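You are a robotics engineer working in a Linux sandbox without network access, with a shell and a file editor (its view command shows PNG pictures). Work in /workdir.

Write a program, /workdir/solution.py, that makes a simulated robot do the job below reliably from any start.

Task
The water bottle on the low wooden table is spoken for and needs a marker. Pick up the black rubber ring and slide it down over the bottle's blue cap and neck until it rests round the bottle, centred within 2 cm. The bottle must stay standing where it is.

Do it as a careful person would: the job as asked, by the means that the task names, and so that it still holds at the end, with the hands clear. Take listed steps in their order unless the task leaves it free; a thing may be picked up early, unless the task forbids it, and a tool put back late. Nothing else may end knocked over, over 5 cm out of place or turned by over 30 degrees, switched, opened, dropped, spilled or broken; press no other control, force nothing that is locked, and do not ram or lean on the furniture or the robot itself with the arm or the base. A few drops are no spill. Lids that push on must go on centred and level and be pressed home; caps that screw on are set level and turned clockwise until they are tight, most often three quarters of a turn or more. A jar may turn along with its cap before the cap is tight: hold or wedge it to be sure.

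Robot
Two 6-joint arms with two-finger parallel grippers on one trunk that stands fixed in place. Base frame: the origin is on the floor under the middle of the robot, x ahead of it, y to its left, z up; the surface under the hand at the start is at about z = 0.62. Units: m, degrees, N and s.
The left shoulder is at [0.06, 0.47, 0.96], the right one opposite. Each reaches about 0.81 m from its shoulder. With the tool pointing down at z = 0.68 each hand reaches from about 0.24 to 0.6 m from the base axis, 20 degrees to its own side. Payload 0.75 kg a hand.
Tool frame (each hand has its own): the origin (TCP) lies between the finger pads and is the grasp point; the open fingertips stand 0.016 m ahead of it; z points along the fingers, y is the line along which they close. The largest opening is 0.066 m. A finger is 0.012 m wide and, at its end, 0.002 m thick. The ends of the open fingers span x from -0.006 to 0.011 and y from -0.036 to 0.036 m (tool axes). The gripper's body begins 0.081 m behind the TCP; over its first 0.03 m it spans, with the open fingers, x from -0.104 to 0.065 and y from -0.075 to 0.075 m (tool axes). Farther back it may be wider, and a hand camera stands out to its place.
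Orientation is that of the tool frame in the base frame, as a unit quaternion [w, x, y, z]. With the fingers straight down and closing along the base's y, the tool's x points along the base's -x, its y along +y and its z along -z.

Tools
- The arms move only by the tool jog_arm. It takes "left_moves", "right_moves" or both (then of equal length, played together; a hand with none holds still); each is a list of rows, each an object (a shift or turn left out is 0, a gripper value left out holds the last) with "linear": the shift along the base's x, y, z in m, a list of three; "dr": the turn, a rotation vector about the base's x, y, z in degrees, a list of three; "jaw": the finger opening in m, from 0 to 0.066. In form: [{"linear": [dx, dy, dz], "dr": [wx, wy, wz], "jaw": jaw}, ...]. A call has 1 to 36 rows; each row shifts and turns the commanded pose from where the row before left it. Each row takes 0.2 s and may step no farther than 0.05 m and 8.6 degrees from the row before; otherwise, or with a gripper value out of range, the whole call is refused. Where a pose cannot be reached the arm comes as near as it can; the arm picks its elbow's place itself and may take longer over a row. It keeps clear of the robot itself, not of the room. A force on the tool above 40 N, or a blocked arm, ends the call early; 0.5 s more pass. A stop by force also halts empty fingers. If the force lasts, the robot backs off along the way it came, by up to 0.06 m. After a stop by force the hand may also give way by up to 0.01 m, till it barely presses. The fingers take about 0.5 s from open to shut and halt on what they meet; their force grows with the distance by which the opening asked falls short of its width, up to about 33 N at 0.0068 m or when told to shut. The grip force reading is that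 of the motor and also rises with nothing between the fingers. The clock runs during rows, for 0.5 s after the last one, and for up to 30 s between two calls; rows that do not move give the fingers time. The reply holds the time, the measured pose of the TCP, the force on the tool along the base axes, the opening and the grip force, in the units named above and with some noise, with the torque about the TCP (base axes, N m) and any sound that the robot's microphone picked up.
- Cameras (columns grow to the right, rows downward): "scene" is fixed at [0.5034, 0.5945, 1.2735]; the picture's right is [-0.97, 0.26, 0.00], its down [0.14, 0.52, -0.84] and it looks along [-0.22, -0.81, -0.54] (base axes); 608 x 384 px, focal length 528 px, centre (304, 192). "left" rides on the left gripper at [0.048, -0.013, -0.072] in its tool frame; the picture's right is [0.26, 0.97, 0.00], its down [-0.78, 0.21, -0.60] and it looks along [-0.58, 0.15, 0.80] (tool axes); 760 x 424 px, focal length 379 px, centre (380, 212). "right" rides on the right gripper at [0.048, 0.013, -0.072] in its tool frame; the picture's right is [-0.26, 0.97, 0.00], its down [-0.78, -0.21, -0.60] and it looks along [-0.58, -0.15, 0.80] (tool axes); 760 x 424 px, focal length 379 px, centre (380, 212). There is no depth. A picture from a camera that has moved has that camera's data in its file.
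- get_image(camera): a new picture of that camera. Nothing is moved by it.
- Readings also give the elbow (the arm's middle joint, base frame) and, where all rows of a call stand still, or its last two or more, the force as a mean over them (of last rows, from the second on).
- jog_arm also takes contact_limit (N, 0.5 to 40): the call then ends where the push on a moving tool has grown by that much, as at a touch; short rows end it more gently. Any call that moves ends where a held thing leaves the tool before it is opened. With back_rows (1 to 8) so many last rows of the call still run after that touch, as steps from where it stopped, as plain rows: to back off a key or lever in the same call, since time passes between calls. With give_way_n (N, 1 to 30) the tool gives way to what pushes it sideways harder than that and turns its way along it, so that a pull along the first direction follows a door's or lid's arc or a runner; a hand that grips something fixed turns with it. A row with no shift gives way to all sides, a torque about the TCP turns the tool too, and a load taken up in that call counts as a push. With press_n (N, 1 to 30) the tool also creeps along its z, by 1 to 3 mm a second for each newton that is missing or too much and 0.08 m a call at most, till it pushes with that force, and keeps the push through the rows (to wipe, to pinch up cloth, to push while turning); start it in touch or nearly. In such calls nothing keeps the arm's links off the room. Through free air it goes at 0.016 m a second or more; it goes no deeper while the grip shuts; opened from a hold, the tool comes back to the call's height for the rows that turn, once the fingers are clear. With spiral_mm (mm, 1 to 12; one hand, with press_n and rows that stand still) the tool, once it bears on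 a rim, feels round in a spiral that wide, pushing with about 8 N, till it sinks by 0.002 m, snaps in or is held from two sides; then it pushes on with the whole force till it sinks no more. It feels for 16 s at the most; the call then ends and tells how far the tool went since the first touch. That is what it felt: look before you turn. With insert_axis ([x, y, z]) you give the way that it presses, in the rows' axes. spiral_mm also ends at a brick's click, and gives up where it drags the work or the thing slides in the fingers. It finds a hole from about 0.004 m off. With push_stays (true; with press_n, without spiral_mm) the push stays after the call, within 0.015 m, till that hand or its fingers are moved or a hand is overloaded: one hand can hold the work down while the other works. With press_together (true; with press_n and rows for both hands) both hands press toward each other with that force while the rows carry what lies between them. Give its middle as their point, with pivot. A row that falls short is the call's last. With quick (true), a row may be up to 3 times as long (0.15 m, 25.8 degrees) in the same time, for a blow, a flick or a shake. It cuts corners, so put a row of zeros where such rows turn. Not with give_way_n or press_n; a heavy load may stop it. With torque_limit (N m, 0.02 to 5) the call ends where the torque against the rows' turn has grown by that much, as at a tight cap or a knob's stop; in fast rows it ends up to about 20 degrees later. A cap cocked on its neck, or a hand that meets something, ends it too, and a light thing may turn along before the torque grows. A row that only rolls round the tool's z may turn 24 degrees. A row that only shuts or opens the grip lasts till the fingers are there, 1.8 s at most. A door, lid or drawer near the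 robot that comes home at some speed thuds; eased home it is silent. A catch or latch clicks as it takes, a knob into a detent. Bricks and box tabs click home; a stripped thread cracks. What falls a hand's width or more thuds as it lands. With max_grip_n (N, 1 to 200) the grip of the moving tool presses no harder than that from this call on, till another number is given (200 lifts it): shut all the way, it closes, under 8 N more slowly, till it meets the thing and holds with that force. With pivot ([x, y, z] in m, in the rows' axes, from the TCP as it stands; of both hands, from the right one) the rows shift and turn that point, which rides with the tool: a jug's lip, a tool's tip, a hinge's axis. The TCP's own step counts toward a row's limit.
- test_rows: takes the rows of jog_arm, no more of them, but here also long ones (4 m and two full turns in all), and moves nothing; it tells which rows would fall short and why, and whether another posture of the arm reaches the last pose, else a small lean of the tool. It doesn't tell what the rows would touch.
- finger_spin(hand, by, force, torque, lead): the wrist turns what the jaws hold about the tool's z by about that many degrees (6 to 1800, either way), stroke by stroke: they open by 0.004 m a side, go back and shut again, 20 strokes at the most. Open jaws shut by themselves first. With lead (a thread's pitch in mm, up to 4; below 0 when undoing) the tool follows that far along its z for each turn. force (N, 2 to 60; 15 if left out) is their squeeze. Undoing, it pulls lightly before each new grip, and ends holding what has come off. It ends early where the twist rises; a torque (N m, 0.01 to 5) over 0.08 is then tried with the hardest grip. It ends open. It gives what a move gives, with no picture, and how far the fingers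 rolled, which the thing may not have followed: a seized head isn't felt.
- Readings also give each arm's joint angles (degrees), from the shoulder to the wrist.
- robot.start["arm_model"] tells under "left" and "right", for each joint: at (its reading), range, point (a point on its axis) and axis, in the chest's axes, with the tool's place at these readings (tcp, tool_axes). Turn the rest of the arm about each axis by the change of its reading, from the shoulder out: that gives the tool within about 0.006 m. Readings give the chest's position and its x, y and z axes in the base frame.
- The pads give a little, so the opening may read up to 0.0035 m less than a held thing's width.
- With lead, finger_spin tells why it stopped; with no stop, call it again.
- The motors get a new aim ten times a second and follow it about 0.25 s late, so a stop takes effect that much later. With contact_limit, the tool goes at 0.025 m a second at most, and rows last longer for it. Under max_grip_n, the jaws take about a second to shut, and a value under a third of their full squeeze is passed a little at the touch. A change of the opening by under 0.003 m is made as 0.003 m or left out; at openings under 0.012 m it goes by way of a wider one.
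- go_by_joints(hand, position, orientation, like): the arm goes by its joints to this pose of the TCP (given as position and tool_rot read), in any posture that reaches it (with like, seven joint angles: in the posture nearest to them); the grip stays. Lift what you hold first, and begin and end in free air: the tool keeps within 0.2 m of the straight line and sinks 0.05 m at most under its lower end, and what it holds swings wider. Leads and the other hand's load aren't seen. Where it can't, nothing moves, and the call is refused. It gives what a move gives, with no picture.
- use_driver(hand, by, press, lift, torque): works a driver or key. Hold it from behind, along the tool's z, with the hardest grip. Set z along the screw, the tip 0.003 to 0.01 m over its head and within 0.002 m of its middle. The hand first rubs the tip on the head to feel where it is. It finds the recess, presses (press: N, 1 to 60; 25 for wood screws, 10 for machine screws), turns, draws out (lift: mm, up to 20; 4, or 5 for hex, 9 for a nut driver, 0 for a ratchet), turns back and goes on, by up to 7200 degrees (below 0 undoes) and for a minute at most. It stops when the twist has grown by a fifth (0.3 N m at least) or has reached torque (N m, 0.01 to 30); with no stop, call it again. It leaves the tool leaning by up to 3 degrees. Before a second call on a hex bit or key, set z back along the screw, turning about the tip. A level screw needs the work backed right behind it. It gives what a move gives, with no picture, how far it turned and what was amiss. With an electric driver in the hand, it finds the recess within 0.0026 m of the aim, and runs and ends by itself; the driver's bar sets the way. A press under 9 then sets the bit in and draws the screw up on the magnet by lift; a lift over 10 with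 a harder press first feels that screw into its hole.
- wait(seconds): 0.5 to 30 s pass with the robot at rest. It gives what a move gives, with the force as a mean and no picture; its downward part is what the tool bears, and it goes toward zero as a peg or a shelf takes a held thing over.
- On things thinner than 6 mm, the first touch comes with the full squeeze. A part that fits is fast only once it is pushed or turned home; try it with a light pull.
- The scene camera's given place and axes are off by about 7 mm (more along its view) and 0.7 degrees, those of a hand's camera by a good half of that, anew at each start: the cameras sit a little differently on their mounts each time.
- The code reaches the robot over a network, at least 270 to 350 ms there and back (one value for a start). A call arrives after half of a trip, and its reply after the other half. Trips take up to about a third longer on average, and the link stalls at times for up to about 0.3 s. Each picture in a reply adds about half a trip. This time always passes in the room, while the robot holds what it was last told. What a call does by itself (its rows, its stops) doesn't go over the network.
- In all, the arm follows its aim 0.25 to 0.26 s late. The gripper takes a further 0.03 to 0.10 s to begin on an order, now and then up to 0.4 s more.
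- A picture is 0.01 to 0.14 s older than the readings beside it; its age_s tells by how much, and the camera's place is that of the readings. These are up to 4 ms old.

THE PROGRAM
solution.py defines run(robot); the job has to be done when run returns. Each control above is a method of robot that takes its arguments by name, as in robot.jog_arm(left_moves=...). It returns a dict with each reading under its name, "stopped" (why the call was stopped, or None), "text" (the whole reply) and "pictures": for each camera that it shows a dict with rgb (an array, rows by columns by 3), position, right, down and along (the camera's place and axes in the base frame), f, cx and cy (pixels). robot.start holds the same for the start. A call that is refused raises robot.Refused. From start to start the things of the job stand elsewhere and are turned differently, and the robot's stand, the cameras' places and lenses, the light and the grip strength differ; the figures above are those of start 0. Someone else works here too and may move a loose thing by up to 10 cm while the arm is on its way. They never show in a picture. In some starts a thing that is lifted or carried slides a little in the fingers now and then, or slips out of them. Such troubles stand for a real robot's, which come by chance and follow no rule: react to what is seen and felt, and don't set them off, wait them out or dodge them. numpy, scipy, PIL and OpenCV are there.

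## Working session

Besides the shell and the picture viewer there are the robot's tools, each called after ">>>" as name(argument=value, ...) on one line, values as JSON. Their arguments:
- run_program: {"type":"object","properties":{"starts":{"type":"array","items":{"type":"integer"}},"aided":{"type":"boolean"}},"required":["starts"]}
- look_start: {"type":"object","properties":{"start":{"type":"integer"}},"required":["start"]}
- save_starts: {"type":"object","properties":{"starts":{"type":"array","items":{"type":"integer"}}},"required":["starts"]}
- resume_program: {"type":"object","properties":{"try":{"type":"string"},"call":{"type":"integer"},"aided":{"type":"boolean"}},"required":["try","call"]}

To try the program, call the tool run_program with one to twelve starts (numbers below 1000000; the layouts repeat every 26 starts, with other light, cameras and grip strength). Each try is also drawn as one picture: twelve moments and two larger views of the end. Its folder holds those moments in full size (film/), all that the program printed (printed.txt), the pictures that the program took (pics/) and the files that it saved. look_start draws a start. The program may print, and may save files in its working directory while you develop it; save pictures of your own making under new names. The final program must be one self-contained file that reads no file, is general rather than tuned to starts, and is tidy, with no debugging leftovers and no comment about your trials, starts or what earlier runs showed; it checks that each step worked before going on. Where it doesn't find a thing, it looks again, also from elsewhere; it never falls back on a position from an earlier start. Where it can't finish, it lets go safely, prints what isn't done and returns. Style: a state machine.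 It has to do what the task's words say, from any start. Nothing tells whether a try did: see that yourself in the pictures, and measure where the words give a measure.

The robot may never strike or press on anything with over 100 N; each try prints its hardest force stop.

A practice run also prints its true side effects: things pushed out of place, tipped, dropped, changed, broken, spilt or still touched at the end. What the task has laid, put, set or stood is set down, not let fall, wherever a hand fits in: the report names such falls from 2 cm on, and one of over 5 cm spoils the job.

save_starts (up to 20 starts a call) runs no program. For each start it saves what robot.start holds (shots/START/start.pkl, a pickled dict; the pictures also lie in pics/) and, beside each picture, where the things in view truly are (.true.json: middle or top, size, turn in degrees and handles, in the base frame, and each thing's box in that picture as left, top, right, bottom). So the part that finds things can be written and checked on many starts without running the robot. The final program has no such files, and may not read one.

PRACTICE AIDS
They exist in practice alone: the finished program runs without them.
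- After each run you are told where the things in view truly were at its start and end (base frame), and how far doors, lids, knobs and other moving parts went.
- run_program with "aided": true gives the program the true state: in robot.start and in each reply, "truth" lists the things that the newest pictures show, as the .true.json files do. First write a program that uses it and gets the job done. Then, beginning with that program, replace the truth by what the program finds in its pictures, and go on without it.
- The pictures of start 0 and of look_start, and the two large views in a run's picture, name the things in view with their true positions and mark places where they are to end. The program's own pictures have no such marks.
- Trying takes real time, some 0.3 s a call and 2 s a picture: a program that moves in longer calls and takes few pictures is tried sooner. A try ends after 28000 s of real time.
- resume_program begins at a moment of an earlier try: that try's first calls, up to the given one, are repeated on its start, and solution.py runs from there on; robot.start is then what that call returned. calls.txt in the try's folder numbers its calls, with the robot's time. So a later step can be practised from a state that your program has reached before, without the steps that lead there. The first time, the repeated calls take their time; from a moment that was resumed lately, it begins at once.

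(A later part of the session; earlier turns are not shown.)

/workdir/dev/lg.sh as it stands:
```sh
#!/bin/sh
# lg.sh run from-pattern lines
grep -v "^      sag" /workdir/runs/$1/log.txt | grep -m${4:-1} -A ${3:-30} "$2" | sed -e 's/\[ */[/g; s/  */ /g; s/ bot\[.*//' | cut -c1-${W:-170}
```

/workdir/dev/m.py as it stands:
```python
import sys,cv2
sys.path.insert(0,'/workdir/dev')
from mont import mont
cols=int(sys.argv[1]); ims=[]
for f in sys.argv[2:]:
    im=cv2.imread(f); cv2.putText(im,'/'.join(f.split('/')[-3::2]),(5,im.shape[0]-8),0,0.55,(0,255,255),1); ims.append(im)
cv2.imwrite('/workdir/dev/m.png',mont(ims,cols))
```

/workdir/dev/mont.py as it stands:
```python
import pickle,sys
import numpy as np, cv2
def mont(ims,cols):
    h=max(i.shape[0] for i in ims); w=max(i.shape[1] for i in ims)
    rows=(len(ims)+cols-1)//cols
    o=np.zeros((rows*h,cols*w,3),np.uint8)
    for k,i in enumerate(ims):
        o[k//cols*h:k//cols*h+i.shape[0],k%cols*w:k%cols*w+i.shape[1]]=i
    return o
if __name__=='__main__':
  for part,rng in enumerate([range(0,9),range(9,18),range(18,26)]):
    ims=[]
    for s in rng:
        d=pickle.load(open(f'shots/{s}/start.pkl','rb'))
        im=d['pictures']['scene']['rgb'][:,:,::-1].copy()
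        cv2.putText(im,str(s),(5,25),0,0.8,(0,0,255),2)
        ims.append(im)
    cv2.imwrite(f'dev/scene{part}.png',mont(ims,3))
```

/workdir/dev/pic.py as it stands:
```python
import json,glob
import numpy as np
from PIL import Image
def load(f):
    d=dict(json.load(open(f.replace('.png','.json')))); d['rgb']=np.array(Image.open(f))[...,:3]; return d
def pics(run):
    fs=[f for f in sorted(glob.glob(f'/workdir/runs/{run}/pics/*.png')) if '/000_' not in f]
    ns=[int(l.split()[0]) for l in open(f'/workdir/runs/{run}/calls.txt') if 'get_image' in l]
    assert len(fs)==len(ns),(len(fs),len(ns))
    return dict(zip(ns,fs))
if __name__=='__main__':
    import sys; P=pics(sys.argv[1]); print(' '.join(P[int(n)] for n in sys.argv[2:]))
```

```bash
cd /workdir; cat src/b_see.py
```

```text
# ------------------------------------------------------------------ finding things in pictures

class View:
    """A picture with its camera. Points called local are in the camera's axes."""

    def __init__(self, picture):
        self.rgb = np.asarray(picture["rgb"], np.float32)
        self.origin = np.array(picture["position"], float)
        self.axes = Rotation.from_matrix(
            np.column_stack([picture["right"], picture["down"], picture["along"]])).as_matrix()
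        self.focal = picture["f"]
        self.centre = np.array([picture["cx"], picture["cy"]]) - 0.5

    def turn_about(self, pivot, rotation):
        self.origin = pivot + rotation @ (self.origin - pivot)
        self.axes = rotation @ self.axes

    def local(self, points):
        return (points - self.origin) @ self.axes

    def base(self, local):
        return self.origin + local @ self.axes.T

    def pixels(self, local):
        return local[..., :2] / np.maximum(local[..., 2:], 1e-3) * self.focal + self.centre

    def ray(self, pixel):
        return np.append((pixel - self.centre) / self.focal, 1.0)

    def on_level(self, pixel, z):
        """Where a pixel's ray meets the height z, or None."""
        way = self.axes @ self.ray(pixel)
        distance = (z - self.origin[2]) / way[2] if way[2] < 0 else -1
        return self.origin + distance * way if distance > 0 else None

    def sample(self, image, pixels):
        """An image's values at a grid of pixels, and which of these lie inside the picture."""
        inside = ((pixels >= 0) & (pixels <= np.array(image.shape[1::-1]) - 1)).all(-1)
        pixels = np.clip(pixels, -10, 1e4).astype(np.float32)
        return cv2.remap(image, pixels[..., 0], pixels[..., 1], cv2.INTER_CUBIC), inside


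MAP_STEP = 0.0015
MAP = np.stack(np.meshgrid(np.arange(0.12, 0.78, MAP_STEP), np.arange(-0.6, 0.7, MAP_STEP), RING_Z,
                           indexing="ij"), -1)[:, :, 0]


def table_map(view):
    """The picture as seen straight down on the table, and which parts of that the camera sees."""
    return view.sample(view.rgb, view.pixels(view.local(MAP)))


def find_ring(view, least_score=0.72):
    """The place on the table of a black circle of the ring's size, lighter inside and out, or None."""
    top, seen = table_map(view)
    light = np.where(seen, np.log(np.clip(top[..., 0], 0, 255) + 12), np.nan).astype(np.float32)
    darkest = cv2.erode(np.where(seen, light, 9), np.ones((3, 3), np.uint8))

    def shifted(image, radius, angle):
        offset = np.round(radius / MAP_STEP * np.array([np.cos(angle), np.sin(angle)])).astype(int)
        return np.roll(image, -offset, (0, 1))

    total, count = np.zeros(seen.shape), np.zeros(seen.shape)
    for angle in np.linspace(0, 2 * np.pi, 20, endpoint=False):
        around = np.minimum(shifted(light, 0.0235, angle), shifted(light, 0.006, angle))
        contrast = np.clip(around - shifted(darkest, RING_RADIUS, angle), -0.3, 0.9)
        total += np.nan_to_num(contrast)
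        count += np.isfinite(contrast)
    score = ndimage.uniform_filter(total / np.maximum(count, 11), 3)
    best = np.unravel_index(score.argmax(), score.shape)
    return MAP[best].copy() if score[best] > least_score else None


def is_blue(colours):
    red, green, blue = np.moveaxis(colours, -1, 0)
    return (blue - red > 0.25 * (blue + red) + 5) & (blue > 0.9 * green)


def shows_cap(view, place):
    """Whether the picture has the cap's colour around a place on its top."""
    steps = np.linspace(-0.008, 0.008, 9)
    colours, inside = view.sample(view.rgb, view.pixels(view.local(place + grid(steps, steps, [0])[None])))
    return (is_blue(colours) & inside).mean() > 0.25


def find_cap(view):
    """The place of the cap: a blue spot of its size at its height, with a pale neck below. Or None."""
    labels, _ = ndimage.label(ndimage.binary_opening(is_blue(cv2.GaussianBlur(view.rgb, (0, 0), 0.8))))
    found = []
    for number, box in enumerate(ndimage.find_objects(labels), 1):
        rows, columns = np.nonzero(labels[box] == number)
        pixel = np.array([columns.mean() + box[1].start, rows.mean() + box[0].start])
        place = view.on_level(pixel, CAP_Z - 0.002)
        if place is None or not (0.15 < place[0] < 0.8 and abs(place[1]) < 0.7):
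            continue
        size = len(rows) / (np.pi * (CAP_TOP_RADIUS * view.focal / view.local(place)[2]) ** 2)
        body = place - np.linspace(0.03, 0.09, 7)[None, :, None] * UP
        colours, inside = view.sample(view.rgb, view.pixels(view.local(body)))
        pale = (colours[..., 2] > 0.8 * colours[..., 0]) & (colours.min(-1) > 70)
        if 0.3 < size < 1.8:
            found.append((abs(np.log(size)) + 1.5 * (inside & ~pale).mean(), place))
    misfit, place = min(found, key=lambda option: option[0], default=(np.inf, None))
    return np.array([place[0], place[1], CAP_Z]) if misfit < 1.4 else None


def find_free_spots(views, ring):
    """Spots between the two arms that some picture shows to be bare table for 6 cm around."""
    free = np.zeros(MAP.shape[:2], bool)
    from_ring = np.linalg.norm(MAP - ring, axis=-1)
    for view in views:
        top, seen = table_map(view)
        beside_ring = seen & (from_ring > 0.035) & (from_ring < 0.06)
        if beside_ring.any():
            tone = np.log(np.clip(cv2.blur(top, (3, 3)), 0, 255) + 10)
            tone -= np.median(tone[beside_ring], 0)
            wood = seen & (np.abs(tone.mean(-1)) < 0.45) & (np.abs(tone[..., 0] - tone[..., 1]) < 0.11)
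            wood &= np.abs(tone[..., 0] - tone[..., 2]) < 0.3
            free |= ndimage.distance_transform_edt(wood | (from_ring < 0.035)) * MAP_STEP > 0.06
    free &= (np.abs(MAP[..., 1]) < 0.3) & (MAP[..., 0] > 0.25) & (MAP[..., 0] < 0.52) & (from_ring > 0.04)
    return list(MAP[::14, ::14][free[::14, ::14]])


# ------------------------------------------------------------------ measuring ring, cap and fingertips

# A fitted thing, in the camera's axes. Quality is the share of its outline that the picture bears out.
Fit = namedtuple("Fit", "centre normal shape quality", defaults=(0.0, 0.0))

RING_SECTION = np.array([(a * r, b * h) for a in (-1, 1) for b in (-1, 1) for r, h in
                         ((RING_HALF, RING_HALF - RING_CHAMFER), (RING_HALF - RING_CHAMFER, RING_HALF))])
RING_SPOKES = np.linspace(0, 2 * np.pi, 80, endpoint=False)
FINGER_EDGES = np.array([[(0.0099, 0.0127, -0.025), (0.005, 0.0016, 0)], [(0.005, 0, 0), (-0.005, 0, 0)],
                         [(-0.005, 0, 0), (-0.0138, 0.0023, -0.025)]])  # from the middle of a finger's end
EDGE_STEP, EDGE_SIDE = 0.25, 8  # pixels between samples across an edge; samples to either side of it


def outward_normals(tangents, points):
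    normals = unit(tangents[:, ::-1] * [1, -1])
    return normals * np.sign(((points - points.mean(0)) * normals).sum())


def ring_outline(view, centre, axes, squash):
    """Pixels of the ring's outer and inner edge, and their normals, which point away from the rubber."""
    spokes = np.column_stack([np.cos(RING_SPOKES), np.sin(RING_SPOKES) * (1 - squash)]) @ axes[:, :2].T
    middle = view.pixels(centre + RING_RADIUS * spokes)
    normals = outward_normals(np.roll(middle, -1, 0) - np.roll(middle, 1, 0), middle)
    corners = view.pixels(centre + spokes[:, None] * (RING_RADIUS + RING_SECTION[:, :1])
                          + RING_SECTION[:, 1:] * axes[:, 2])
    reach, each = (corners * normals[:, None]).sum(2), np.arange(len(spokes))
    return np.r_[corners[each, reach.argmax(1)], corners[each, reach.argmin(1)]], np.r_[normals, -normals]


def cap_outline(view, centre, axes, phase):
    """Pixels of the cap's upper rim, then of its lower rim, with their outward normals."""
    angles = phase + np.arange(CAP_SIDES + 1) * 2 * np.pi / CAP_SIDES
    spokes = np.column_stack([np.cos(angles), np.sin(angles)]) @ axes[:, :2].T
    side, share = np.repeat(np.arange(CAP_SIDES), 6), np.tile(np.linspace(0.12, 0.88, 6), CAP_SIDES)[:, None]
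    points, normals = [], []
    for radius, depth in ((CAP_TOP_RADIUS, 0), (CAP_SKIRT_RADIUS, CAP_HEIGHT)):
        corners = view.pixels(centre - depth * axes[:, 2] + radius * spokes)
        tangents = corners[side + 1] - corners[side]
        points.append(corners[side] + share * tangents)
        normals.append(outward_normals(tangents, points[-1]))
    return np.concatenate(points), np.concatenate(normals)


def finger_outline(view, centre, axes, opening):
    """Pixels of the edges of both fingers near their ends, with their outward normals."""
    points, normals = [], []
    for side in (-1, 1):
        for start, end in view.pixels(centre + ((FINGER_EDGES + [0, opening / 2, 0]) * [1, side, 1]) @ axes.T):
            points.append(np.linspace(start, end, 16)[2:-2])
            normals.append(np.tile(side * unit((end - start)[::-1] * [-1, 1]), (12, 1)))
    return np.concatenate(points), np.concatenate(normals)


def best_centre(view, image, centre, points, normals, shifts):
    """Of an outline's shifted centres, the one at which the image rises most from inside to outside."""
    centres = centre + shifts
    scales = (centre[2] / centres[:, 2])[:, None, None]
    moved = view.pixels(centres)[:, None] + scales * (points - view.pixels(centre))
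    (outer, seen), (inner, _) = (view.sample(image, moved + k * normals) for k in (3, -3))
    return centres[(np.clip(outer - inner, -0.2, 0.5) * seen).sum(1).argmax()]


def nearest_edges(view, image, points, normals, reach, strength):
    """The strongest edge along each normal: its pixel, its strength, and the values before and behind it."""
    steps = np.arange(-reach - EDGE_SIDE * EDGE_STEP, reach + EDGE_SIDE * EDGE_STEP + 0.01, EDGE_STEP)
    values, inside = view.sample(image, points[:, None] + steps[:, None] * normals[:, None])
    score = strength(np.gradient(values, EDGE_STEP, axis=1))
    each, at = np.arange(len(points)), score[:, EDGE_SIDE:-EDGE_SIDE].argmax(1) + EDGE_SIDE
    before, peak, after = (score[each, at + k] for k in (-2, 0, 2))
    finer = np.clip((before - after) / np.minimum(before - 2 * peak + after, -1e-6), -2, 2) * EDGE_STEP
    edges = points + (steps[at] + finer)[:, None] * normals
    return edges, peak * inside.all(1), values[each, at - EDGE_SIDE], values[each, at + EDGE_SIDE]


def fit_outline(outline, edges_of, start, y_axis, reaches, stiffness):
    """Fit a centre, a normal and one shape number to edges, searching ever closer to the outline.

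    Stiffness says how firmly the normal and the shape number keep to their starting values.
    """
    axes = frame(start.normal, y_axis)

    def tilted(x):
        return axes @ Rotation.from_rotvec([x[3], x[4], 0]).as_matrix()

    def misfit(x):
        gaps = ((outline(x[:3], tilted(x), x[5])[0] - edges) * normals).sum(1) + x[6]
        gaps = gaps[usable] / np.sqrt(1 + np.abs(gaps[usable]) / max(0.4, reach / 8))
        return np.r_[gaps, stiffness[0] * x[3:5], stiffness[1] * (x[5] - start.shape), stiffness[2] * x[6]]

    x = np.r_[start.centre, 0, 0, start.shape, 0]
    for reach in reaches:
        points, normals = outline(x[:3], tilted(x), x[5])
        edges, usable = edges_of(points, normals, reach)
        if usable.sum() < 12:
            return start._replace(quality=0.0)
        x = least_squares(misfit, x, x_scale=[0.001] * 3 + [0.02] * 3 + [0.5], max_nfev=15).x
    borne_out = (np.abs(misfit(x)[:usable.sum()]) < 0.55).sum() / len(usable)
    return Fit(x[:3], tilted(x)[:, 2], x[5], borne_out)


def fit_ring(view, start, y_axis, reaches=(8, 4, 2), tilt_stiffness=2.0, squash_stiffness=1e4):
    """Measure the ring. Its shape number is the share by which it is squashed along y_axis."""
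    image = cv2.GaussianBlur(view.rgb.max(2), (0, 0), 0.6)

    def edges_of(points, normals, reach):
        edges, peak, rubber, beyond = nearest_edges(view, image, points, normals, reach, lambda slope: slope)
        return edges, (peak > 8) & (rubber < 110) & (beyond > 1.3 * rubber + 25)

    return fit_outline(lambda *pose: ring_outline(view, *pose), edges_of, start, y_axis, reaches,
                       (tilt_stiffness, squash_stiffness, 1.0))


def fit_cap(view, start, y_axis, ring, reaches=(4, 2), tilt_stiffness=30.0, phase_stiffness=1.0):
    """Measure the cap where the ring does not hide it. Its shape number is the turn of its corners."""
    image = cv2.GaussianBlur(view.rgb, (0, 0), 0.6)
    upper = np.arange(12 * CAP_SIDES) < 6 * CAP_SIDES
    hidden = np.zeros(image.shape[:2], np.uint8)
    rubber = ring_outline(view, ring.centre, frame(ring.normal, y_axis), ring.shape)[0]
    cv2.fillPoly(hidden, [np.round(edge).astype(np.int32) for edge in np.split(rubber, 2)], 1)
    hidden = cv2.dilate(hidden, np.ones((7, 7), np.uint8)).astype(np.float32)

    def strength(slope):
        right_way = np.where(upper[:, None], slope[..., 2] < slope[..., 0], slope.sum(2) > 0)
        return np.linalg.norm(slope, axis=2) * right_way

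    def edges_of(points, normals, reach):
        edges, peak, within, beyond = nearest_edges(view, image, points, normals, reach, strength)
        skirt_shows = ((points - np.roll(points, len(points) // 2, 0)) * normals).sum(1) > 1.5
        usable = np.where(upper, within[:, 2] > within[:, 0] + 12, skirt_shows & (beyond[:, 0] > 80))
        return edges, usable & (peak > 6) & (view.sample(hidden, edges[None])[0][0] < 0.5)

    return fit_outline(lambda *pose: cap_outline(view, *pose), edges_of, start, y_axis, reaches,
                       (tilt_stiffness, phase_stiffness, 30.0))


def locate_cap(view, expected, y_axis, ring):
    """Search for the cap around the place where it is expected, and measure it."""
    red, _, blue = np.moveaxis(cv2.GaussianBlur(view.rgb, (0, 0), 1.5), -1, 0)
    not_blue = -np.clip((blue - red) / (blue + red + 40), 0, 1)
    centre, normal, steps = view.local(expected), view.axes.T @ UP, np.linspace(-0.04, 0.04, 55)
    points, normals = (part[:6 * CAP_SIDES] for part in cap_outline(view, centre, frame(normal, y_axis), 0))
    centre = best_centre(view, not_blue, centre, points, normals, grid(steps, steps, [-0.012, 0, 0.012]) @ view.axes)
    fits = [fit_cap(view, Fit(centre, normal, phase), y_axis, ring, (6, 4, 2))
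            for phase in np.arange(3) * 2 * np.pi / (3 * CAP_SIDES)]
    return max(fits, key=lambda fit: fit.quality)


def locate_fingertips(view, expected, axes, opening):
    """Search for the middle of the open fingertips' ends, and measure it."""
    image = cv2.GaussianBlur(view.rgb.max(2), (0, 0), 0.6)
    centre, axes, steps = view.local(expected), view.axes.T @ axes, np.linspace(-0.016, 0.016, 25)
    centre = best_centre(view, np.log(image + 10), centre, *finger_outline(view, centre, axes, opening),
                         grid(steps, steps, steps))

    def edges_of(points, normals, reach):
        edges, peak = nearest_edges(view, image, points, normals, reach, lambda slope: slope)[:2]
        return edges, peak > 6

    return fit_outline(lambda *pose: finger_outline(view, *pose), edges_of, Fit(centre, axes[:, 2], opening),
                       axes[:, 1], (5, 2), (60.0, 1e6, 30.0))
```

```bash
cd /workdir; W=210 sh dev/lg.sh 027_start3 "== survey" 75 1; ls runs/027_start3
```

```text
== survey #0 t=0.0 ring[0.256, -0.238, 0.623] t0
== choose #1 t=0.0 ring[0.256, -0.238, 0.623] t0
 plan [256.5 -241.5 622.5] [448.56 124.3 845. ] Plan(cost=np.float64(8.480651033323202), side='right', pick=Approach(cost=np.float64(3.1423736986461144), yaw=np.float64(124.30389265437262), tilt=np.float64(22.5
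== approach #1 t=0.0 ring[0.256, -0.238, 0.623] t0
 mv #2 l n15 to [308.48 440.71 1007.28] err [-1.61 1. 7.3 ] dq [0.96 -0.81 -0.71 -0.99 1.12 1.05] load [-0.96 0.82 0.71 1.02 -1. -1.05] F [11.2, -2.4, 5.3] m39.9
 jaw (0.05,) 0.05 0.1 ring[0.256, -0.238, 0.623] t0
 mv #5 r n36 to [276.2 -272.99 905.13] err [-0.6 -1.05 5.06] dq [-0.52 0.28 -1.2 0.07 2.58 0.16] load [0.53 -0.25 1.18 -0.12 -2.58 -0.16] F [9.4, 5.3, -1.4] m36.2
 mv #7 r n7 to [273.51 -275.57 796.32] err [-3.59 -3.35 -1.13] dq [0.21 -0.12 0.31 -1.38 0.3 1.14] load [0.32 -0.13 0.86 1.26 -2.88 -1.29] F [3.8, -0.4, 7.4] m28.2
 mv #9 r n14 to [274.47 -280.36 671.3 ] err [-2.8 -8.05 -0.82] dq [-0.33 -0.36 0.95 -1.94 -1.01 1.62] load [0.65 0.24 -0.09 3.19 -1.74 -2.92] F [-7.8, -3.0, 8.0] m15.2
 tips #11 [2.52 -15.6 85.97] base [275.83 -292.73 676.43] n [-12.59 16.4 ] sh 0.050 q 0.54 ring[0.256, -0.238, 0.623] t0
 ring #12 [1.05 -35.72 158.61] base [254.33 -247.27 620.26] n [0.76 1.75] sh 0.000 q 1.00 ring[0.256, -0.238, 0.623] t0
 offset [-4.27 11.1 -6.5 ]
== close_in #12 t=23.6 ring[0.256, -0.238, 0.623] t0
 step [-13.06 35.89 -33.09]
 mv #13 r n7 to [260.1 -245.46 638.06] err [-1.37 -1.35 -0.17] dq [0.06 -0.03 0.14 -0.75 -0.06 0.63] load [0.59 0.27 -0.23 3.95 -1.6 -3.45] F [-5.9, -4.9, 8.0] m12.8
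 ring #14 [3.11 -27.03 107.6 ] base [254.61 -247.25 621.88] n [0.11 0.36] sh 0.000 q 0.98 ring[0.256, -0.238, 0.623] t0
 step [-5.19 8.28 -13.35]
 mv #15 r n4 to [253.99 -238.48 624.46] err [-0.95 -1.29 -0.24] dq [0.06 -0.01 0.03 -1.1 -0.07 1.17] load [0.54 0.28 -0.26 5.05 -1.39 -4.61] F [-4.0, -4.9, 9.0] m11.7
 ring #16 [1.5 -19.99 92.85] base [254.42 -247.64 621.87] n [-0.03 -0.13] sh 0.000 q 0.97 ring[0.256, -0.238, 0.623] t0
 step [-1.64 4.22 -5.52]
 mv #17 r n1 to [253.74 -237.89 622.35] err [2.62 -1.23 3.48] dq [-0.6 -0.69 0.4 0.29 0.13 -0.4 ] load [1.14 0.96 -0.66 4.76 -1.52 -4.21] F [-8.7, -14.8, 27.4] m11.8
 ring #18 [1.81 -18.9 91.07] base [254.51 -247.56 621.99] n [0.12 0.05] sh 0.000 q 0.94 ring[0.256, -0.238, 0.623] t0
 step [-1.73 4.31 -4.23]
Setback in close_in: the right arm was stopped: stopped in row 2 (right hand): the force on the tool passed its limit at 40 N (the readings are from after the stop); the commanded pose is now the measured one
== recover #19 t=34.0 ring[0.256, -0.238, 0.623] t0
 jaw (0.05,) 0.0483 0.1 ring[0.256, -0.238, 0.623] t0
 mv #22 r n8 to [274.3 -259.53 665.17] err [1.37 1.35 -0.52] dq [0.16 0.23 -0.63 -1.12 0.31 1.35] load [-0.14 -0.23 0.62 1.12 -0.31 -1.35] F [6.4, 4.0, -13.9] m16.1
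 mv #23 r n18 to [273.27 -257.72 898.33] err [0.36 2.86 -1.73] dq [-0.1 0.51 0.03 1.09 -0.42 -1.07] load [-0.04 -0.74 0.59 0.11 0.12 -0.45] F [0.1, 1.0, -10.4] m36.6
== survey #23 t=43.5 ring[0.256, -0.238, 0.623] t0
== choose #24 t=43.5 ring[0.256, -0.238, 0.623] t0
 plan [252.23 -230.4 616. ] [444.28 135.36 845. ] Plan(cost=np.float64(8.925681583244305), side='right', pick=Approach(cost=np.float64(3.413713601139112), yaw=np.float64(126.25701592489912), tilt=np.float64(25.
== approach #24 t=43.5 ring[0.256, -0.238, 0.623] t0
 jaw (0.05,) 0.05 0.1 ring[0.256, -0.238, 0.623] t0
 mv #26 r n2 to [273.48 -261.5 898.17] err [-1.63 0.33 -1.85] dq [0.07 0.32 0.14 0.22 0.08 0.08] load [-0.11 -1.05 0.45 -0.12 0.04 -0.53] F [-11.2, -4.6, -1.4] m37.2
 mv #28 r n7 to [277.53 -261.23 796.15] err [2.17 0.52 2.33] dq [-0.11 -0.3 -0.27 -0.12 0.21 -0.09] load [0.01 -0.76 0.72 -0. -0.17 -0.43] F [2.5, 2.3, 6.5] m31.4
 mv #30 r n12 to [271.53 -263.02 664.96] err [-3.63 -1.17 0.91] dq [0.09 -0.25 0.54 -0.07 0.12 -0.05] load [-0.08 -0.51 0.18 0.06 -0.29 -0.38] F [-4.8, -3.6, 9.1] m18.9
 tips #32 [0.96 -16.8 92.25] base [272.84 -270.63 665.25] n [-14.62 19.3 ] sh 0.050 q 0.67 ring[0.256, -0.238, 0.623] t0
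 ring #33 [2.63 -41.39 139.65] base [255.18 -246.06 621.25] n [0.13 0.13] sh 0.000 q 0.98 ring[0.256, -0.238, 0.623] t0
 offset [-4.29 5.69 -1.62]
== close_in #33 t=54.9 ring[0.256, -0.238, 0.623] t0
 step [-11.01 15.71 -26.55]
 mv #34 r n6 to [261.38 -248.39 638.44] err [0.75 -1.12 0.06] dq [-0.19 -0.05 0.06 -0.13 -0.11 -0.14] load [0.11 -0.46 0.11 0.19 -0.19 -0.24] F [-4.7, -4.7, 9.7] m15.7
 ring #35 [2.92 -26.26 110.89] base [254.38 -246.78 621.54] n [-0.12 -0.14] sh 0.000 q 0.91 ring[0.256, -0.238, 0.623] t0
 step [-7.15 7.59 -11.03]
 mv #36 r n4 to [253.02 -240.62 627.26] err [-1.17 0.25 -0.17] dq [0.21 0.01 0.07 -0.01 -0.08 0.17] load [-0.11 -0.46 0.04 0.2 0.01 -0.41] F [-4.6, -4.3, 10.4] m12.3
 ring #37 [-0.34 -21.49 95.47] base [254.42 -247.44 621.98] n [0.09 0.15] sh 0.000 q 0.93 ring[0.256, -0.238, 0.623] t0
 step [-1.05 2.41 -4.29]
 mv #38 r n1 to [250.48 -239.41 623.47] err [-0.53 0.31 0.52] dq [0.06 -0.12 0.24 0.8 -0.08 -0.9 ] load [-0.17 -0.34 -0.2 -0.6 0.09 0.49] F [-2.8, -3.2, 9.4] m11.4
 ring #39 [-1.97 -18.61 91.46] base [254.23 -247.46 621.91] n [-0.06 -0.05] sh 0.000 q 0.94 ring[0.256, -0.238, 0.623] t0
 step [0.54 2.04 -1.93]
 mv #40 r n1 to [250.66 -239.41 622.84] err [0.41 -1.03 1.31] dq [-0.23 -0.28 0.25 -0.02 0.02 -0. ] load [0.06 -0.07 -0.45 -0.59 0.07 0.49] F [-5.8, -7.9, 18.0] m11.4
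 ring #41 [-1.29 -18.52 91.22] base [254.25 -247.47 622. ] n [0.08 0.07] sh 0.000 q 0.93 ring[0.256, -0.238, 0.623] t0
 step [0.39 2.04 -1.21]
 mv #42 r n1 to [250.88 -239.29 622.85] err [0.31 -1.08 1.21] dq [-0.21 -0.27 0.26 0. -0.01 0. ] load [0.27 0.2 -0.7 -0.59 0.08 0.49] F [-7.9, -10.6, 23.5] m11.4
 ring #43 [-1.07 -18.58 91.2 ] base [254.29 -247.54 621.99] n [-0.04 -0.11] sh 0.000 q 0.93 ring[0.256, -0.238, 0.623] t0
 step [0.21 1.84 -1.22]
 mv #44 r n1 to [251.38 -238.75 622.85] err [0.74 -0.46 1.23] dq [-0.14 -0.26 0.1 -0.28 0.02 0.4 ] load [0.4 0.46 -0.81 -0.31 0.06 0.09] F [-8.5, -16.0, 30.3] m11.8
 ring #45 [-0.65 -18.6 91.05] base [254.44 -247.71 622.06] n [0.09 0.11] sh 0.000 q 0.96 ring[0.256, -0.238, 0.623] t0
== grip #45 t=68.8 ring[0.256, -0.238, 0.623] t0
 jaw (0.032,) 0.0357 8.0 ring[0.256, -0.238, 0.623] t0
 ring #47 [-0.25 -17.68 84.35] base [256.42 -252.09 625.83] n [-2.15 2.1 ] sh 0.080 q 0.74 ring[0.256, -0.238, 0.623] t0
 ring #47 [-0.13 -16.8 80.43] base [257.78 -254.78 628.49] n [-3.37 3.29] sh 0.140 q 0.59 ring[0.256, -0.238, 0.623] t0
 ring #47 [-0.26 -17.56 83.87] base [256.61 -252.41 626.16] n [-2.62 2.37] sh 0.080 q 0.74 ring[0.256, -0.238, 0.623] t0
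Setback in grip: the ring is not between the fingertips
== recover #47 t=73.0 ring[0.256, -0.238, 0.623] t0
 jaw (0.05,) 0.0491 0.1 ring[0.256, -0.238, 0.623] t0
 mv #50 r n9 to [273.19 -267.52 666.02] err [-2. -0.16 -2.88] dq [0.38 0.5 -0.11 -0.38 -0.29 0.12] load [-0.03 -0.22 0.26 -0.01 -0.01 0.07] F [6.1, 5.9, -14.1] m19.0
 mv #51 r n17 to [275.96 -266.68 898.56] err [0.79 0.54 -1.46] dq [-0.06 0.47 -0.18 0.14 -0.01 -0.07] load [0.04 -0.69 0.44 -0.08 -0. -0.05] F [-0.2, 1.2, -10.1] m37.2
== survey #51 t=83.5 ring[0.256, -0.238, 0.623] t0
== choose #52 t=83.5 ring[0.256, -0.238, 0.623] t0
 plan [252.21 -235.81 620.88] [444.26 129.95 845. ] Plan(cost=np.float64(9.08041526497305), side='right', pick=Approach(cost=np.float64(3.564329782142889), yaw=np.float64(125.62035088666744), tilt=np.float64(25
== approach #52 t=83.5 ring[0.256, -0.238, 0.623] t0
 jaw (0.05,) 0.0498 0.1 ring[0.256, -0.238, 0.623] t0
 mv #54 r n2 to [276.3 -266.42 901.15] err [1.39 1.03 1.15] dq [0.01 0.14 -0.41 0.04 0.19 -0.25] load [0.01 -0.82 0.86 -0.08 -0.2 0.19] F [13.0, 4.7, -1.4] m37.1
 mv #56 r n7 to [273.44 -268.85 795.44] err [-1.41 -1.28 -0.56] dq [0.04 -0.08 0.25 -0.29 -0.06 0.7 ] load [-0.02 -0.73 0.61 0.21 -0.14 -0.51] F [4.0, 0.0, 7.3] m30.2
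 mv #58 r n12 to [272.65 -269.06 670.16] err [-2.22 -1.58 1.24] dq [-0.09 -0.36 0.61 0.21 -0.07 -0.3 ] load [0.09 -0.37 0. 0. -0.06 -0.2 ] F [-6.4, -4.4, 9.2] m19.0
calls.txt
film
film.png
log.txt
pics
printed.txt
solution.py
```

```bash
cd /workdir; grep -n "==\|Setback\|RELEASE\|plan" runs/027_start4/log.txt | cut -c1-200; echo; grep -n "==\|Setback\|RELEASE\|plan" runs/027_start2/log.txt | cut -c1-220
```

```text
1:== survey #0 t=0.0  ring[0.312, 0.096, 0.623] t0 bot[0.281, 0.175] t0
2:== choose #1 t=0.0  ring[0.312, 0.096, 0.623] t0 bot[0.281, 0.175] t0
3:   plan [295.5  94.5 622.5] [268.2  174.07 845.  ] Plan(cost=np.float64(2.3529289184719984), side='left', pick=Approach(cost=np.float64(2.3529289184719984), yaw=np.float64(-42.883655588368136), tilt
4:== approach #1 t=0.0  ring[0.312, 0.096, 0.623] t0 bot[0.281, 0.175] t0
15:== close_in #11 t=18.6  ring[0.312, 0.096, 0.623] t0 bot[0.281, 0.175] t0
40:== grip #23 t=32.1  ring[0.312, 0.096, 0.623] t0 bot[0.281, 0.175] t0
41:Setback in grip: the left arm was stopped: stopped in row 2 (left hand): the held thing left the tool; the commanded pose is now the measured one
42:== recover #24 t=34.4  ring[0.312, 0.096, 0.623] t0 bot[0.281, 0.175] t0
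46:== survey #28 t=43.3  ring[0.312, 0.096, 0.623] t0 bot[0.281, 0.175] t0
47:== choose #29 t=43.3  ring[0.312, 0.096, 0.623] t0 bot[0.281, 0.175] t0
48:   plan [314.46  99.84 620.12] [287.15 179.41 845.  ] Plan(cost=np.float64(3.114061169662573), side='left', pick=Approach(cost=np.float64(3.114061169662573), yaw=np.float64(-40.47337815189343), til
49:== approach #29 t=43.3  ring[0.312, 0.096, 0.623] t0 bot[0.281, 0.175] t0
58:== close_in #38 t=53.8  ring[0.312, 0.096, 0.623] t0 bot[0.281, 0.175] t0
79:== grip #48 t=65.3  ring[0.312, 0.096, 0.623] t0 bot[0.281, 0.175] t0
84:== lift #50 t=67.9  ring[0.313, 0.097, 0.623] t0 bot[0.281, 0.175] t0
93:Setback in lift: the ring has left the fingers
94:== recover #54 t=75.4  ring[0.313, 0.096, 0.623] t0 bot[0.281, 0.175] t0
95:== survey #54 t=75.4  ring[0.313, 0.096, 0.623] t0 bot[0.281, 0.175] t0
96:== choose #55 t=75.4  ring[0.313, 0.096, 0.623] t0 bot[0.281, 0.175] t0
97:   plan [315.03  99.21 619.7 ] [286.22 178.78 845.  ] Plan(cost=np.float64(3.0139788667827774), side='left', pick=Approach(cost=np.float64(3.0139788667827774), yaw=np.float64(-40.45932521370143), t
98:== approach #55 t=75.4  ring[0.313, 0.096, 0.623] t0 bot[0.281, 0.175] t0
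107:== close_in #64 t=86.5  ring[0.313, 0.096, 0.623] t0 bot[0.281, 0.175] t0
128:== grip #74 t=98.0  ring[0.313, 0.096, 0.623] t0 bot[0.281, 0.175] t0
133:== lift #76 t=100.4  ring[0.312, 0.096, 0.623] t0 bot[0.281, 0.175] t0
142:Setback in lift: the ring has left the fingers
143:== recover #80 t=108.1  ring[0.312, 0.097, 0.623] t0 bot[0.281, 0.175] t0
144:== survey #80 t=108.1  ring[0.312, 0.097, 0.623] t0 bot[0.281, 0.175] t0
145:== choose #81 t=108.1  ring[0.312, 0.097, 0.623] t0 bot[0.281, 0.175] t0
146:   plan [314.07 100.84 619.89] [284.95 178.91 845.  ] Plan(cost=np.float64(3.023079051627412), side='left', pick=Approach(cost=np.float64(3.023079051627412), yaw=np.float64(-40.44168881685143), ti
147:== approach #81 t=108.1  ring[0.312, 0.097, 0.623] t0 bot[0.281, 0.175] t0
156:== close_in #90 t=119.3  ring[0.312, 0.097, 0.623] t0 bot[0.281, 0.175] t0
185:== grip #104 t=134.9  ring[0.312, 0.097, 0.623] t0 bot[0.281, 0.175] t0
190:== lift #106 t=137.7  ring[0.31, 0.094, 0.623] t0 bot[0.281, 0.175] t0
199:Setback in lift: the ring has left the fingers
200:== recover #110 t=145.4  ring[0.311, 0.095, 0.623] t0 bot[0.281, 0.175] t0
201:== survey #110 t=145.4  ring[0.311, 0.095, 0.623] t0 bot[0.281, 0.175] t0
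202:== choose #111 t=145.4  ring[0.311, 0.095, 0.623] t0 bot[0.281, 0.175] t0
203:   plan [311.69  98.21 619.78] [284.2 177.8 845. ] Plan(cost=np.float64(3.0375540124385183), side='left', pick=Approach(cost=np.float64(3.0375540124385183), yaw=np.float64(-40.882347990651006), ti
204:== approach #111 t=145.4  ring[0.311, 0.095, 0.623] t0 bot[0.281, 0.175] t0
213:== close_in #120 t=156.5  ring[0.311, 0.095, 0.623] t0 bot[0.281, 0.175] t0
242:== grip #134 t=171.7  ring[0.311, 0.095, 0.623] t0 bot[0.281, 0.175] t0
243:Setback in grip: the left arm was stopped: stopped in row 3 (left hand): the held thing left the tool; the commanded pose is now the measured one
244:== recover #135 t=173.8  ring[0.31, 0.094, 0.623] t0 bot[0.281, 0.175] t0
248:== survey #139 t=182.6  ring[0.31, 0.094, 0.623] t0 bot[0.281, 0.175] t0
249:== choose #140 t=182.6  ring[0.31, 0.094, 0.623] t0 bot[0.281, 0.175] t0
250:   plan [310.89  96.8  619.78] [284.87 177.87 845.  ] Plan(cost=np.float64(3.122869871462211), side='left', pick=Approach(cost=np.float64(3.122869871462211), yaw=np.float64(-41.06738220719089), ti
251:== approach #140 t=182.6  ring[0.31, 0.094, 0.623] t0 bot[0.281, 0.175] t0
260:== close_in #149 t=192.7  ring[0.31, 0.094, 0.623] t0 bot[0.281, 0.175] t0
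281:== grip #159 t=204.2  ring[0.31, 0.094, 0.623] t0 bot[0.281, 0.175] t0
286:== lift #161 t=207.2  ring[0.311, 0.094, 0.623] t0 bot[0.281, 0.175] t0
295:Setback in lift: the ring has left the fingers
296:== recover #165 t=214.8  ring[0.313, 0.091, 0.623] t0 bot[0.281, 0.175] t0
297:== survey #165 t=214.8  ring[0.313, 0.091, 0.623] t0 bot[0.281, 0.175] t0
298:== choose #166 t=214.8  ring[0.313, 0.091, 0.623] t0 bot[0.281, 0.175] t0
299:   plan [313.41  93.77 619.76] [285.89 177.86 845.  ] Plan(cost=np.float64(2.7043064605534926), side='left', pick=Approach(cost=np.float64(2.7043064605534926), yaw=np.float64(-41.01722521911877), 
300:== approach #166 t=214.8  ring[0.313, 0.091, 0.623] t0 bot[0.281, 0.175] t0
309:== close_in #175 t=226.0  ring[0.313, 0.091, 0.623] t0 bot[0.281, 0.175] t0
326:== grip #183 t=235.7  ring[0.313, 0.091, 0.623] t0 bot[0.281, 0.175] t0
331:== lift #185 t=238.6  ring[0.313, 0.091, 0.623] t0 bot[0.281, 0.175] t0
340:Setback in lift: the ring has left the fingers
341:== recover #189 t=246.2  ring[0.312, 0.092, 0.623] t0 bot[0.281, 0.175] t0
342:== survey #189 t=246.2  ring[0.312, 0.092, 0.623] t0 bot[0.281, 0.175] t0
343:== choose #190 t=246.2  ring[0.312, 0.092, 0.623] t0 bot[0.281, 0.175] t0
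344:   plan [314.22  93.73 619.74] [286.92 177.8  845.  ] Plan(cost=np.float64(2.759330909299243), side='left', pick=Approach(cost=np.float64(2.759330909299243), yaw=np.float64(-40.935127650856124), t
345:== approach #190 t=246.2  ring[0.312, 0.092, 0.623] t0 bot[0.281, 0.175] t0
354:== close_in #199 t=257.3  ring[0.312, 0.092, 0.623] t0 bot[0.281, 0.175] t0
371:== grip #207 t=267.0  ring[0.312, 0.092, 0.623] t0 bot[0.281, 0.175] t0
376:== lift #209 t=269.6  ring[0.312, 0.092, 0.623] t0 bot[0.281, 0.175] t0
385:Setback in lift: the ring has left the fingers
386:== recover #213 t=277.2  ring[0.312, 0.092, 0.623] t0 bot[0.281, 0.175] t0
387:== survey #213 t=277.2  ring[0.312, 0.092, 0.623] t0 bot[0.281, 0.175] t0
388:== choose #214 t=277.2  ring[0.312, 0.092, 0.623] t0 bot[0.281, 0.175] t0
389:   plan [313.35  94.43 619.59] [285.94 178.51 845.  ] Plan(cost=np.float64(2.719399891404861), side='left', pick=Approach(cost=np.float64(2.719399891404861), yaw=np.float64(-40.97609052607948), ti
390:== approach #214 t=277.2  ring[0.312, 0.092, 0.623] t0 bot[0.281, 0.175] t0
399:== close_in #223 t=288.4  ring[0.312, 0.092, 0.623] t0 bot[0.281, 0.175] t0
416:== grip #231 t=298.1  ring[0.312, 0.092, 0.623] t0 bot[0.281, 0.175] t0
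421:== lift #233 t=300.7  ring[0.313, 0.093, 0.623] t0 bot[0.281, 0.175] t0
430:Setback in lift: the ring has left the fingers
431:== recover #237 t=308.4  ring[0.311, 0.086, 0.623] t0 bot[0.281, 0.175] t0
432:== survey #237 t=308.4  ring[0.311, 0.086, 0.623] t0 bot[0.281, 0.175] t0
433:== choose #238 t=308.4  ring[0.311, 0.086, 0.623] t0 bot[0.281, 0.175] t0
434:   plan [313.35  90.89 619.79] [285.95 179.44 845.  ] Plan(cost=np.float64(2.0564877191067894), side='left', pick=Approach(cost=np.float64(2.0564877191067894), yaw=np.float64(-41.225376479527384),
435:== approach #238 t=308.4  ring[0.311, 0.086, 0.623] t0 bot[0.281, 0.175] t0
444:== close_in #247 t=319.7  ring[0.311, 0.086, 0.623] t0 bot[0.281, 0.175] t0
473:== grip #261 t=335.0  ring[0.311, 0.086, 0.623] t0 bot[0.281, 0.175] t0
478:== lift #263 t=337.7  ring[0.312, 0.085, 0.623] t0 bot[0.281, 0.175] t0
482:== carry #267 t=345.3  ring[0.312, 0.083, 0.904] t1 bot[0.281, 0.175] t0
487:== lower #270 t=348.6  ring[0.286, 0.171, 0.904] t1 bot[0.281, 0.175] t0
511:== seat_ring #281 t=359.7  ring[0.28, 0.175, 0.855] t5 bot[0.281, 0.175] t0
513:   RELEASE miss [0.32 0.3  0.73] seatings 1 q [-54.44  37.83  82.47   3.63  80.76  -3.7 ]
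514:== release #283 t=361.6  ring[0.28, 0.176, 0.851] t5 bot[0.281, 0.175] t0
516:== verify #284 t=366.5  ring[0.276, 0.186, 0.841] t63 bot[0.281, 0.175] t0
519:Setback in verify: the ring is not on the cap
520:== recover #287 t=370.3  ring[0.276, 0.186, 0.841] t63 bot[0.281, 0.175] t0
522:== survey #288 t=372.9  ring[0.276, 0.186, 0.841] t63 bot[0.281, 0.175] t0
523:== give_up #288 t=372.9  ring[0.276, 0.186, 0.841] t63 bot[0.281, 0.175] t0

1:== survey #0 t=0.0  ring[0.339, 0.007, 0.623] t0 bot[0.361, -0.1] t0
2:== choose #1 t=0.0  ring[0.339, 0.007, 0.623] t0 bot[0.361, -0.1] t0
3:   plan [346.5   3.  622.5] [ 365.67 -103.33  845.  ] Plan(cost=np.float64(4.812289805382508), side='left', pick=Approach(cost=np.float64(2.562289805382508), yaw=np.float64(61.532159069074964), tilt=np.float64(-22.5), 
4:== approach #1 t=0.0  ring[0.339, 0.007, 0.623] t0 bot[0.361, -0.1] t0
14:== close_in #11 t=16.4  ring[0.339, 0.007, 0.623] t0 bot[0.361, -0.1] t0
35:== grip #21 t=29.1  ring[0.339, 0.007, 0.623] t0 bot[0.361, -0.1] t0
40:== lift #23 t=32.5  ring[0.34, 0.007, 0.623] t0 bot[0.361, -0.1] t0
41:Setback in lift: the left arm was stopped: stopped in row 3 (left hand): the held thing left the tool; the commanded pose is now the measured one
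42:== recover #25 t=35.4  ring[0.341, 0.006, 0.623] t0 bot[0.361, -0.1] t0
44:== lift #26 t=35.4  ring[0.341, 0.006, 0.623] t0 bot[0.361, -0.1] t0
48:== carry #30 t=43.0  ring[0.342, 0.012, 0.905] t1 bot[0.361, -0.1] t0
49:Setback in carry: the left arm fell short
50:== recover #33 t=49.9  ring[0.326, 0.018, 0.86] t12 bot[0.361, -0.1] t0
52:== lift #34 t=49.9  ring[0.327, 0.018, 0.86] t12 bot[0.361, -0.1] t0
55:== carry #36 t=53.2  ring[0.298, 0.054, 0.85] t27 bot[0.361, -0.1] t0
60:== lower #40 t=68.1  ring[0.348, -0.094, 0.895] t3 bot[0.361, -0.1] t0
65:Setback in lower: the left arm fell short
66:== recover #42 t=72.5  ring[0.471, -0.068, 0.636] t124 bot[0.359, -0.096] t2
73:Setback in recover: the ring has left the fingers
74:== recover #43 t=72.5  bot[0.359, -0.096] t2
75:== verify #43 t=72.5  bot[0.359, -0.096] t2
76:Setback in verify: the left arm was stopped: stopped in row 4 (left hand): the force on the tool passed its limit at 45 N (the readings are from after the stop); the commanded pose is now the measured one
77:== recover #44 t=75.1  bot[0.358, -0.098] t1
78:== verify #44 t=75.1  bot[0.358, -0.098] t1
81:Setback in verify: the ring is not on the cap
82:== recover #47 t=80.8  bot[0.36, -0.1] t0
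84:== survey #48 t=85.7  bot[0.36, -0.1] t0
85:== choose #49 t=85.7  ring[0.464, -0.056, 0.623] t180 bot[0.36, -0.1] t0
86:   plan [457.24 -57.37 615.34] [ 353.22 -101.18  845.  ] None
88:== give_up #49 t=85.7  ring[0.464, -0.056, 0.623] t180 bot[0.36, -0.1] t0
```

```bash
cd /workdir; sed -n 478,523p runs/027_start4/log.txt | grep -v "^      sag" | sed -e 's/\[ */[/g; s/  */ /g; s/ bot\[.*//' | cut -c1-200; python3 dev/pic.py 027_start4 280 281 282 283 284 285 286 287; python3 dev/pic.py 027_start3 11 12 18 32 45 47
```

```text
== lift #263 t=337.7 ring[0.312, 0.085, 0.623] t0
 mv #265 l n8 to [316.46 84.24 674.74] err [2.59 -3.22 -6.53] dq [-0.01 1.26 -1.3 0.11 -0.42 0.15] load [0. -0.96 0.56 -0.14 -0.27 -0.28] F [11.2, -16.9, -12.0] m11.9
 mv #266 l n13 to [314.56 84.63 900.69] err [0.78 -2.89 0.7 ] dq [-0.1 0.56 -1.13 -0.06 0.5 0.01] load [0.09 -1.52 1.69 -0.1 -0.77 -0.05] F [-0.9, 0.3, -9.3] m27.7
 ring #267 [0.26 -15.52 98.37] base [312. 85.64 902.92] n [-1.39 1.89] sh 0.117 q 0.94 ring[0.312, 0.083, 0.904] t1
== carry #267 t=345.3 ring[0.312, 0.083, 0.904] t1
 mv #269 l n6 to [289.66 173.28 901.73] err [-0.03 -0.04 4.77] dq [0.24 -0.7 -0. -0.47 0.15 0.17] load [-0.14 -0.82 1.69 0.37 -0.92 -0.22] F [11.7, -16.5, -0.5] m38.8
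 ring #270 [0.27 -15.54 98.51] base [287.53 174.54 903.69] n [-1.1 3.57] sh 0.117 q 0.92 ring[0.286, 0.171, 0.904] t1
 CAP #270 [-2.35 -43.64 148.78] base [282.61 179.08 846.43] n [-1.05 0.64] sh 0.043 q 0.37 ring[0.286, 0.171, 0.904] t1
== lower #270 t=348.6 ring[0.286, 0.171, 0.904] t1
 ring #271 [0.29 -15.58 98.61] base [287.32 174.7 903.77] n [-0.1 3.55] sh 0.117 q 0.93 ring[0.286, 0.171, 0.904] t1
 CAP #271 [-2.38 -43.66 148.79] base [281.28 179.84 846.76] n [-0.38 -0.15] sh 0.050 q 0.38 ring[0.286, 0.171, 0.904] t1
 step [-3.8 1.47 -23.71]
 mv #272 l n4 to [284.13 175.91 878.42] err [-1.44 0.85 0.32] dq [-0.22 -0.31 0.44 0.22 -0.15 0.15] load [0.07 -0.51 1.2 0.15 -0.66 -0.37] F [-4.0, 7.1, 1.8] m39.8
 ring #273 [0.31 -15.58 98.55] base [281.85 177.04 880.32] n [-0.07 0.39] sh 0.117 q 0.94 ring[0.281, 0.173, 0.88] t3
 CAP #273 [-1.96 -27.77 128.69] base [281.25 178.94 847.79] n [-0.04 0. ] sh 0.065 q 0.22 ring[0.281, 0.173, 0.88] t3
 step [0.98 -0.24 -13.14]
 mv #274 l n3 to [284.92 175.58 867.06] err [-0.18 -0.07 1.8 ] dq [0.03 -0.23 -0.03 -0.11 0.16 0.18] load [0.04 -0.28 1.23 0.26 -0.82 -0.37] F [1.0, -1.6, 6.7] m41.2
 ring #275 [0.29 -15.58 98.5 ] base [282.85 176.79 869.08] n [0.09 0.2 ] sh 0.117 q 0.88 ring[0.282, 0.173, 0.868] t3
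 CAP #275 [-1.14 -24.62 118.75] base [281.83 178.74 846.97] n [-0.01 -0. ] sh 0.066 q 0.19 ring[0.282, 0.173, 0.868] t3
 step [-0.63 0.87 -8.08]
 mv #276 l n1 to [283.84 177.53 859.03] err [-0.21 0.74 0.09] dq [0.03 -0.09 0.15 0.01 -0. 0. ] load [0.01 -0.19 1.08 0.24 -0.82 -0.37] F [-4.7, 7.6, 2.9] m41.2
 ring #277 [0.31 -15.59 98.68] base [281.66 178.56 860.83] n [0.83 -0.81] sh 0.117 q 0.78 ring[0.28, 0.175, 0.86] t4
 cap #277 [-0.91 -21.1 111.59] base [280.82 179.66 846.81] n [-0. 0.] sh 0.050 q 0.00 ring[0.28, 0.175, 0.86] t4
 step [-0. -0.09 -4.37]
 mv #278 l n1 to [283.43 177.89 853.43] err [-0.15 0.07 -1.22] dq [-0.01 0.18 -0.01 -0.01 -0.03 0. ] load [0.02 -0.38 1.09 0.25 -0.78 -0.37] F [-9.5, 13.0, 0.9] m41.3
 ring #279 [0.31 -15.62 98.67] base [281.09 179. 855.1 ] n [1.27 -1.4 ] sh 0.117 q 0.61 ring[0.28, 0.175, 0.855] t5
 cap #279 [-0.29 -18.62 106.4 ] base [280.82 179.66 846.81] n [0. 0.] sh 0.050 q 0.00 ring[0.28, 0.175, 0.855] t5
 step [0.56 -0.51 1.02]
 mv #280 l n1 to [283.54 177.79 853.43] err [-0.2 0.12 -0.2 ] dq [-0.01 0.03 0.02 -0. 0.02 0. ] load [0.02 -0.4 1.07 0.25 -0.81 -0.37] F [-3.0, 3.6, -0.8] m41.2
 ring #281 [0.31 -15.64 98.72] base [281.21 178.88 855.05] n [1.26 -1.36] sh 0.117 q 0.62 ring[0.28, 0.175, 0.855] t5
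 cap #281 [-0.27 -18.79 106.35] base [280.82 179.66 846.81] n [0. -0.] sh 0.050 q 0.00 ring[0.28, 0.175, 0.855] t5
== seat_ring #281 t=359.7 ring[0.28, 0.175, 0.855] t5
 mv #282 l n1 to [283.46 178.88 850.2 ] err [0.54 0.23 0.44] dq [0.07 -0.07 -0. 0.04 -0. 0. ] load [-0.05 -0.34 1.08 0.21 -0.8 -0.37] F [-4.5, 5.7, 3.5] m41.2
 RELEASE miss [0.32 0.3 0.73] seatings 1 q [-54.44 37.83 82.47 3.63 80.76 -3.7 ]
== release #283 t=361.6 ring[0.28, 0.176, 0.851] t5
 jaw (0.0355, 0.0387, 0.066) 0.0655 0.1 ring[0.276, 0.186, 0.841] t63
== verify #284 t=366.5 ring[0.276, 0.186, 0.841] t63
 mv #285 l n4 to [284.72 177.9 865.47] err [0.61 0.26 -2.34] dq [0.07 0.53 -0.27 0.05 0.19 -0.05] load [-0.1 -0.98 1.33 0.11 -0.9 -0.37] F [0.5, 1.7, -9.8] m38.1
 ring #287 [-1.03 -25.51 125.11] base [282.32 182.06 839.51] n [20.45 6.2 ] sh 0.000 q 0.28 ring[0.276, 0.186, 0.841] t63
Setback in verify: the ring is not on the cap
== recover #287 t=370.3 ring[0.276, 0.186, 0.841] t63
 mv #288 l n5 to [284.92 177.4 900.16] err [0.2 -0.5 0.17] dq [-0.02 0.06 -0.14 0.01 0.05 -0.05] load [-0.08 -1.04 1.47 0.13 -0.95 -0.35] F [-0.4, 0.5, -10.0] m32.6
== survey #288 t=372.9 ring[0.276, 0.186, 0.841] t63
== give_up #288 t=372.9 ring[0.276, 0.186, 0.841] t63
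/workdir/runs/027_start3/pics/013_right.png /workdir/runs/027_start3/pics/014_right.png /workdir/runs/027_start3/pics/021_right.png /workdir/runs/027_start3/pics/037_right.png /workdir/runs/027_start3/pics/052_right.png /workdir/runs/027_start3/pics/055_right.pngTraceback (most recent call last):
  File "/workdir/dev/pic.py", line 12, in <module>
    import sys; P=pics(sys.argv[1]); print(' '.join(P[int(n)] for n in sys.argv[2:]))
                                           ~~~~~~~~^^^^^^^^^^^^^^^^^^^^^^^^^^^^^^^^^
  File "/workdir/dev/pic.py", line 12, in <genexpr>
    import sys; P=pics(sys.argv[1]); print(' '.join(P[int(n)] for n in sys.argv[2:]))
                                                    ~^^^^^^^^
KeyError: 280
```

```bash
cd /workdir; python3 dev/m.py 2 $(python3 dev/pic.py 027_start4 270 273 275 277 281 287); cp dev/m.png dev/m4.png; python3 dev/m.py 2 $(python3 dev/pic.py 027_start3 11 18 32 45 47 10)
```

```text
(no output)
```

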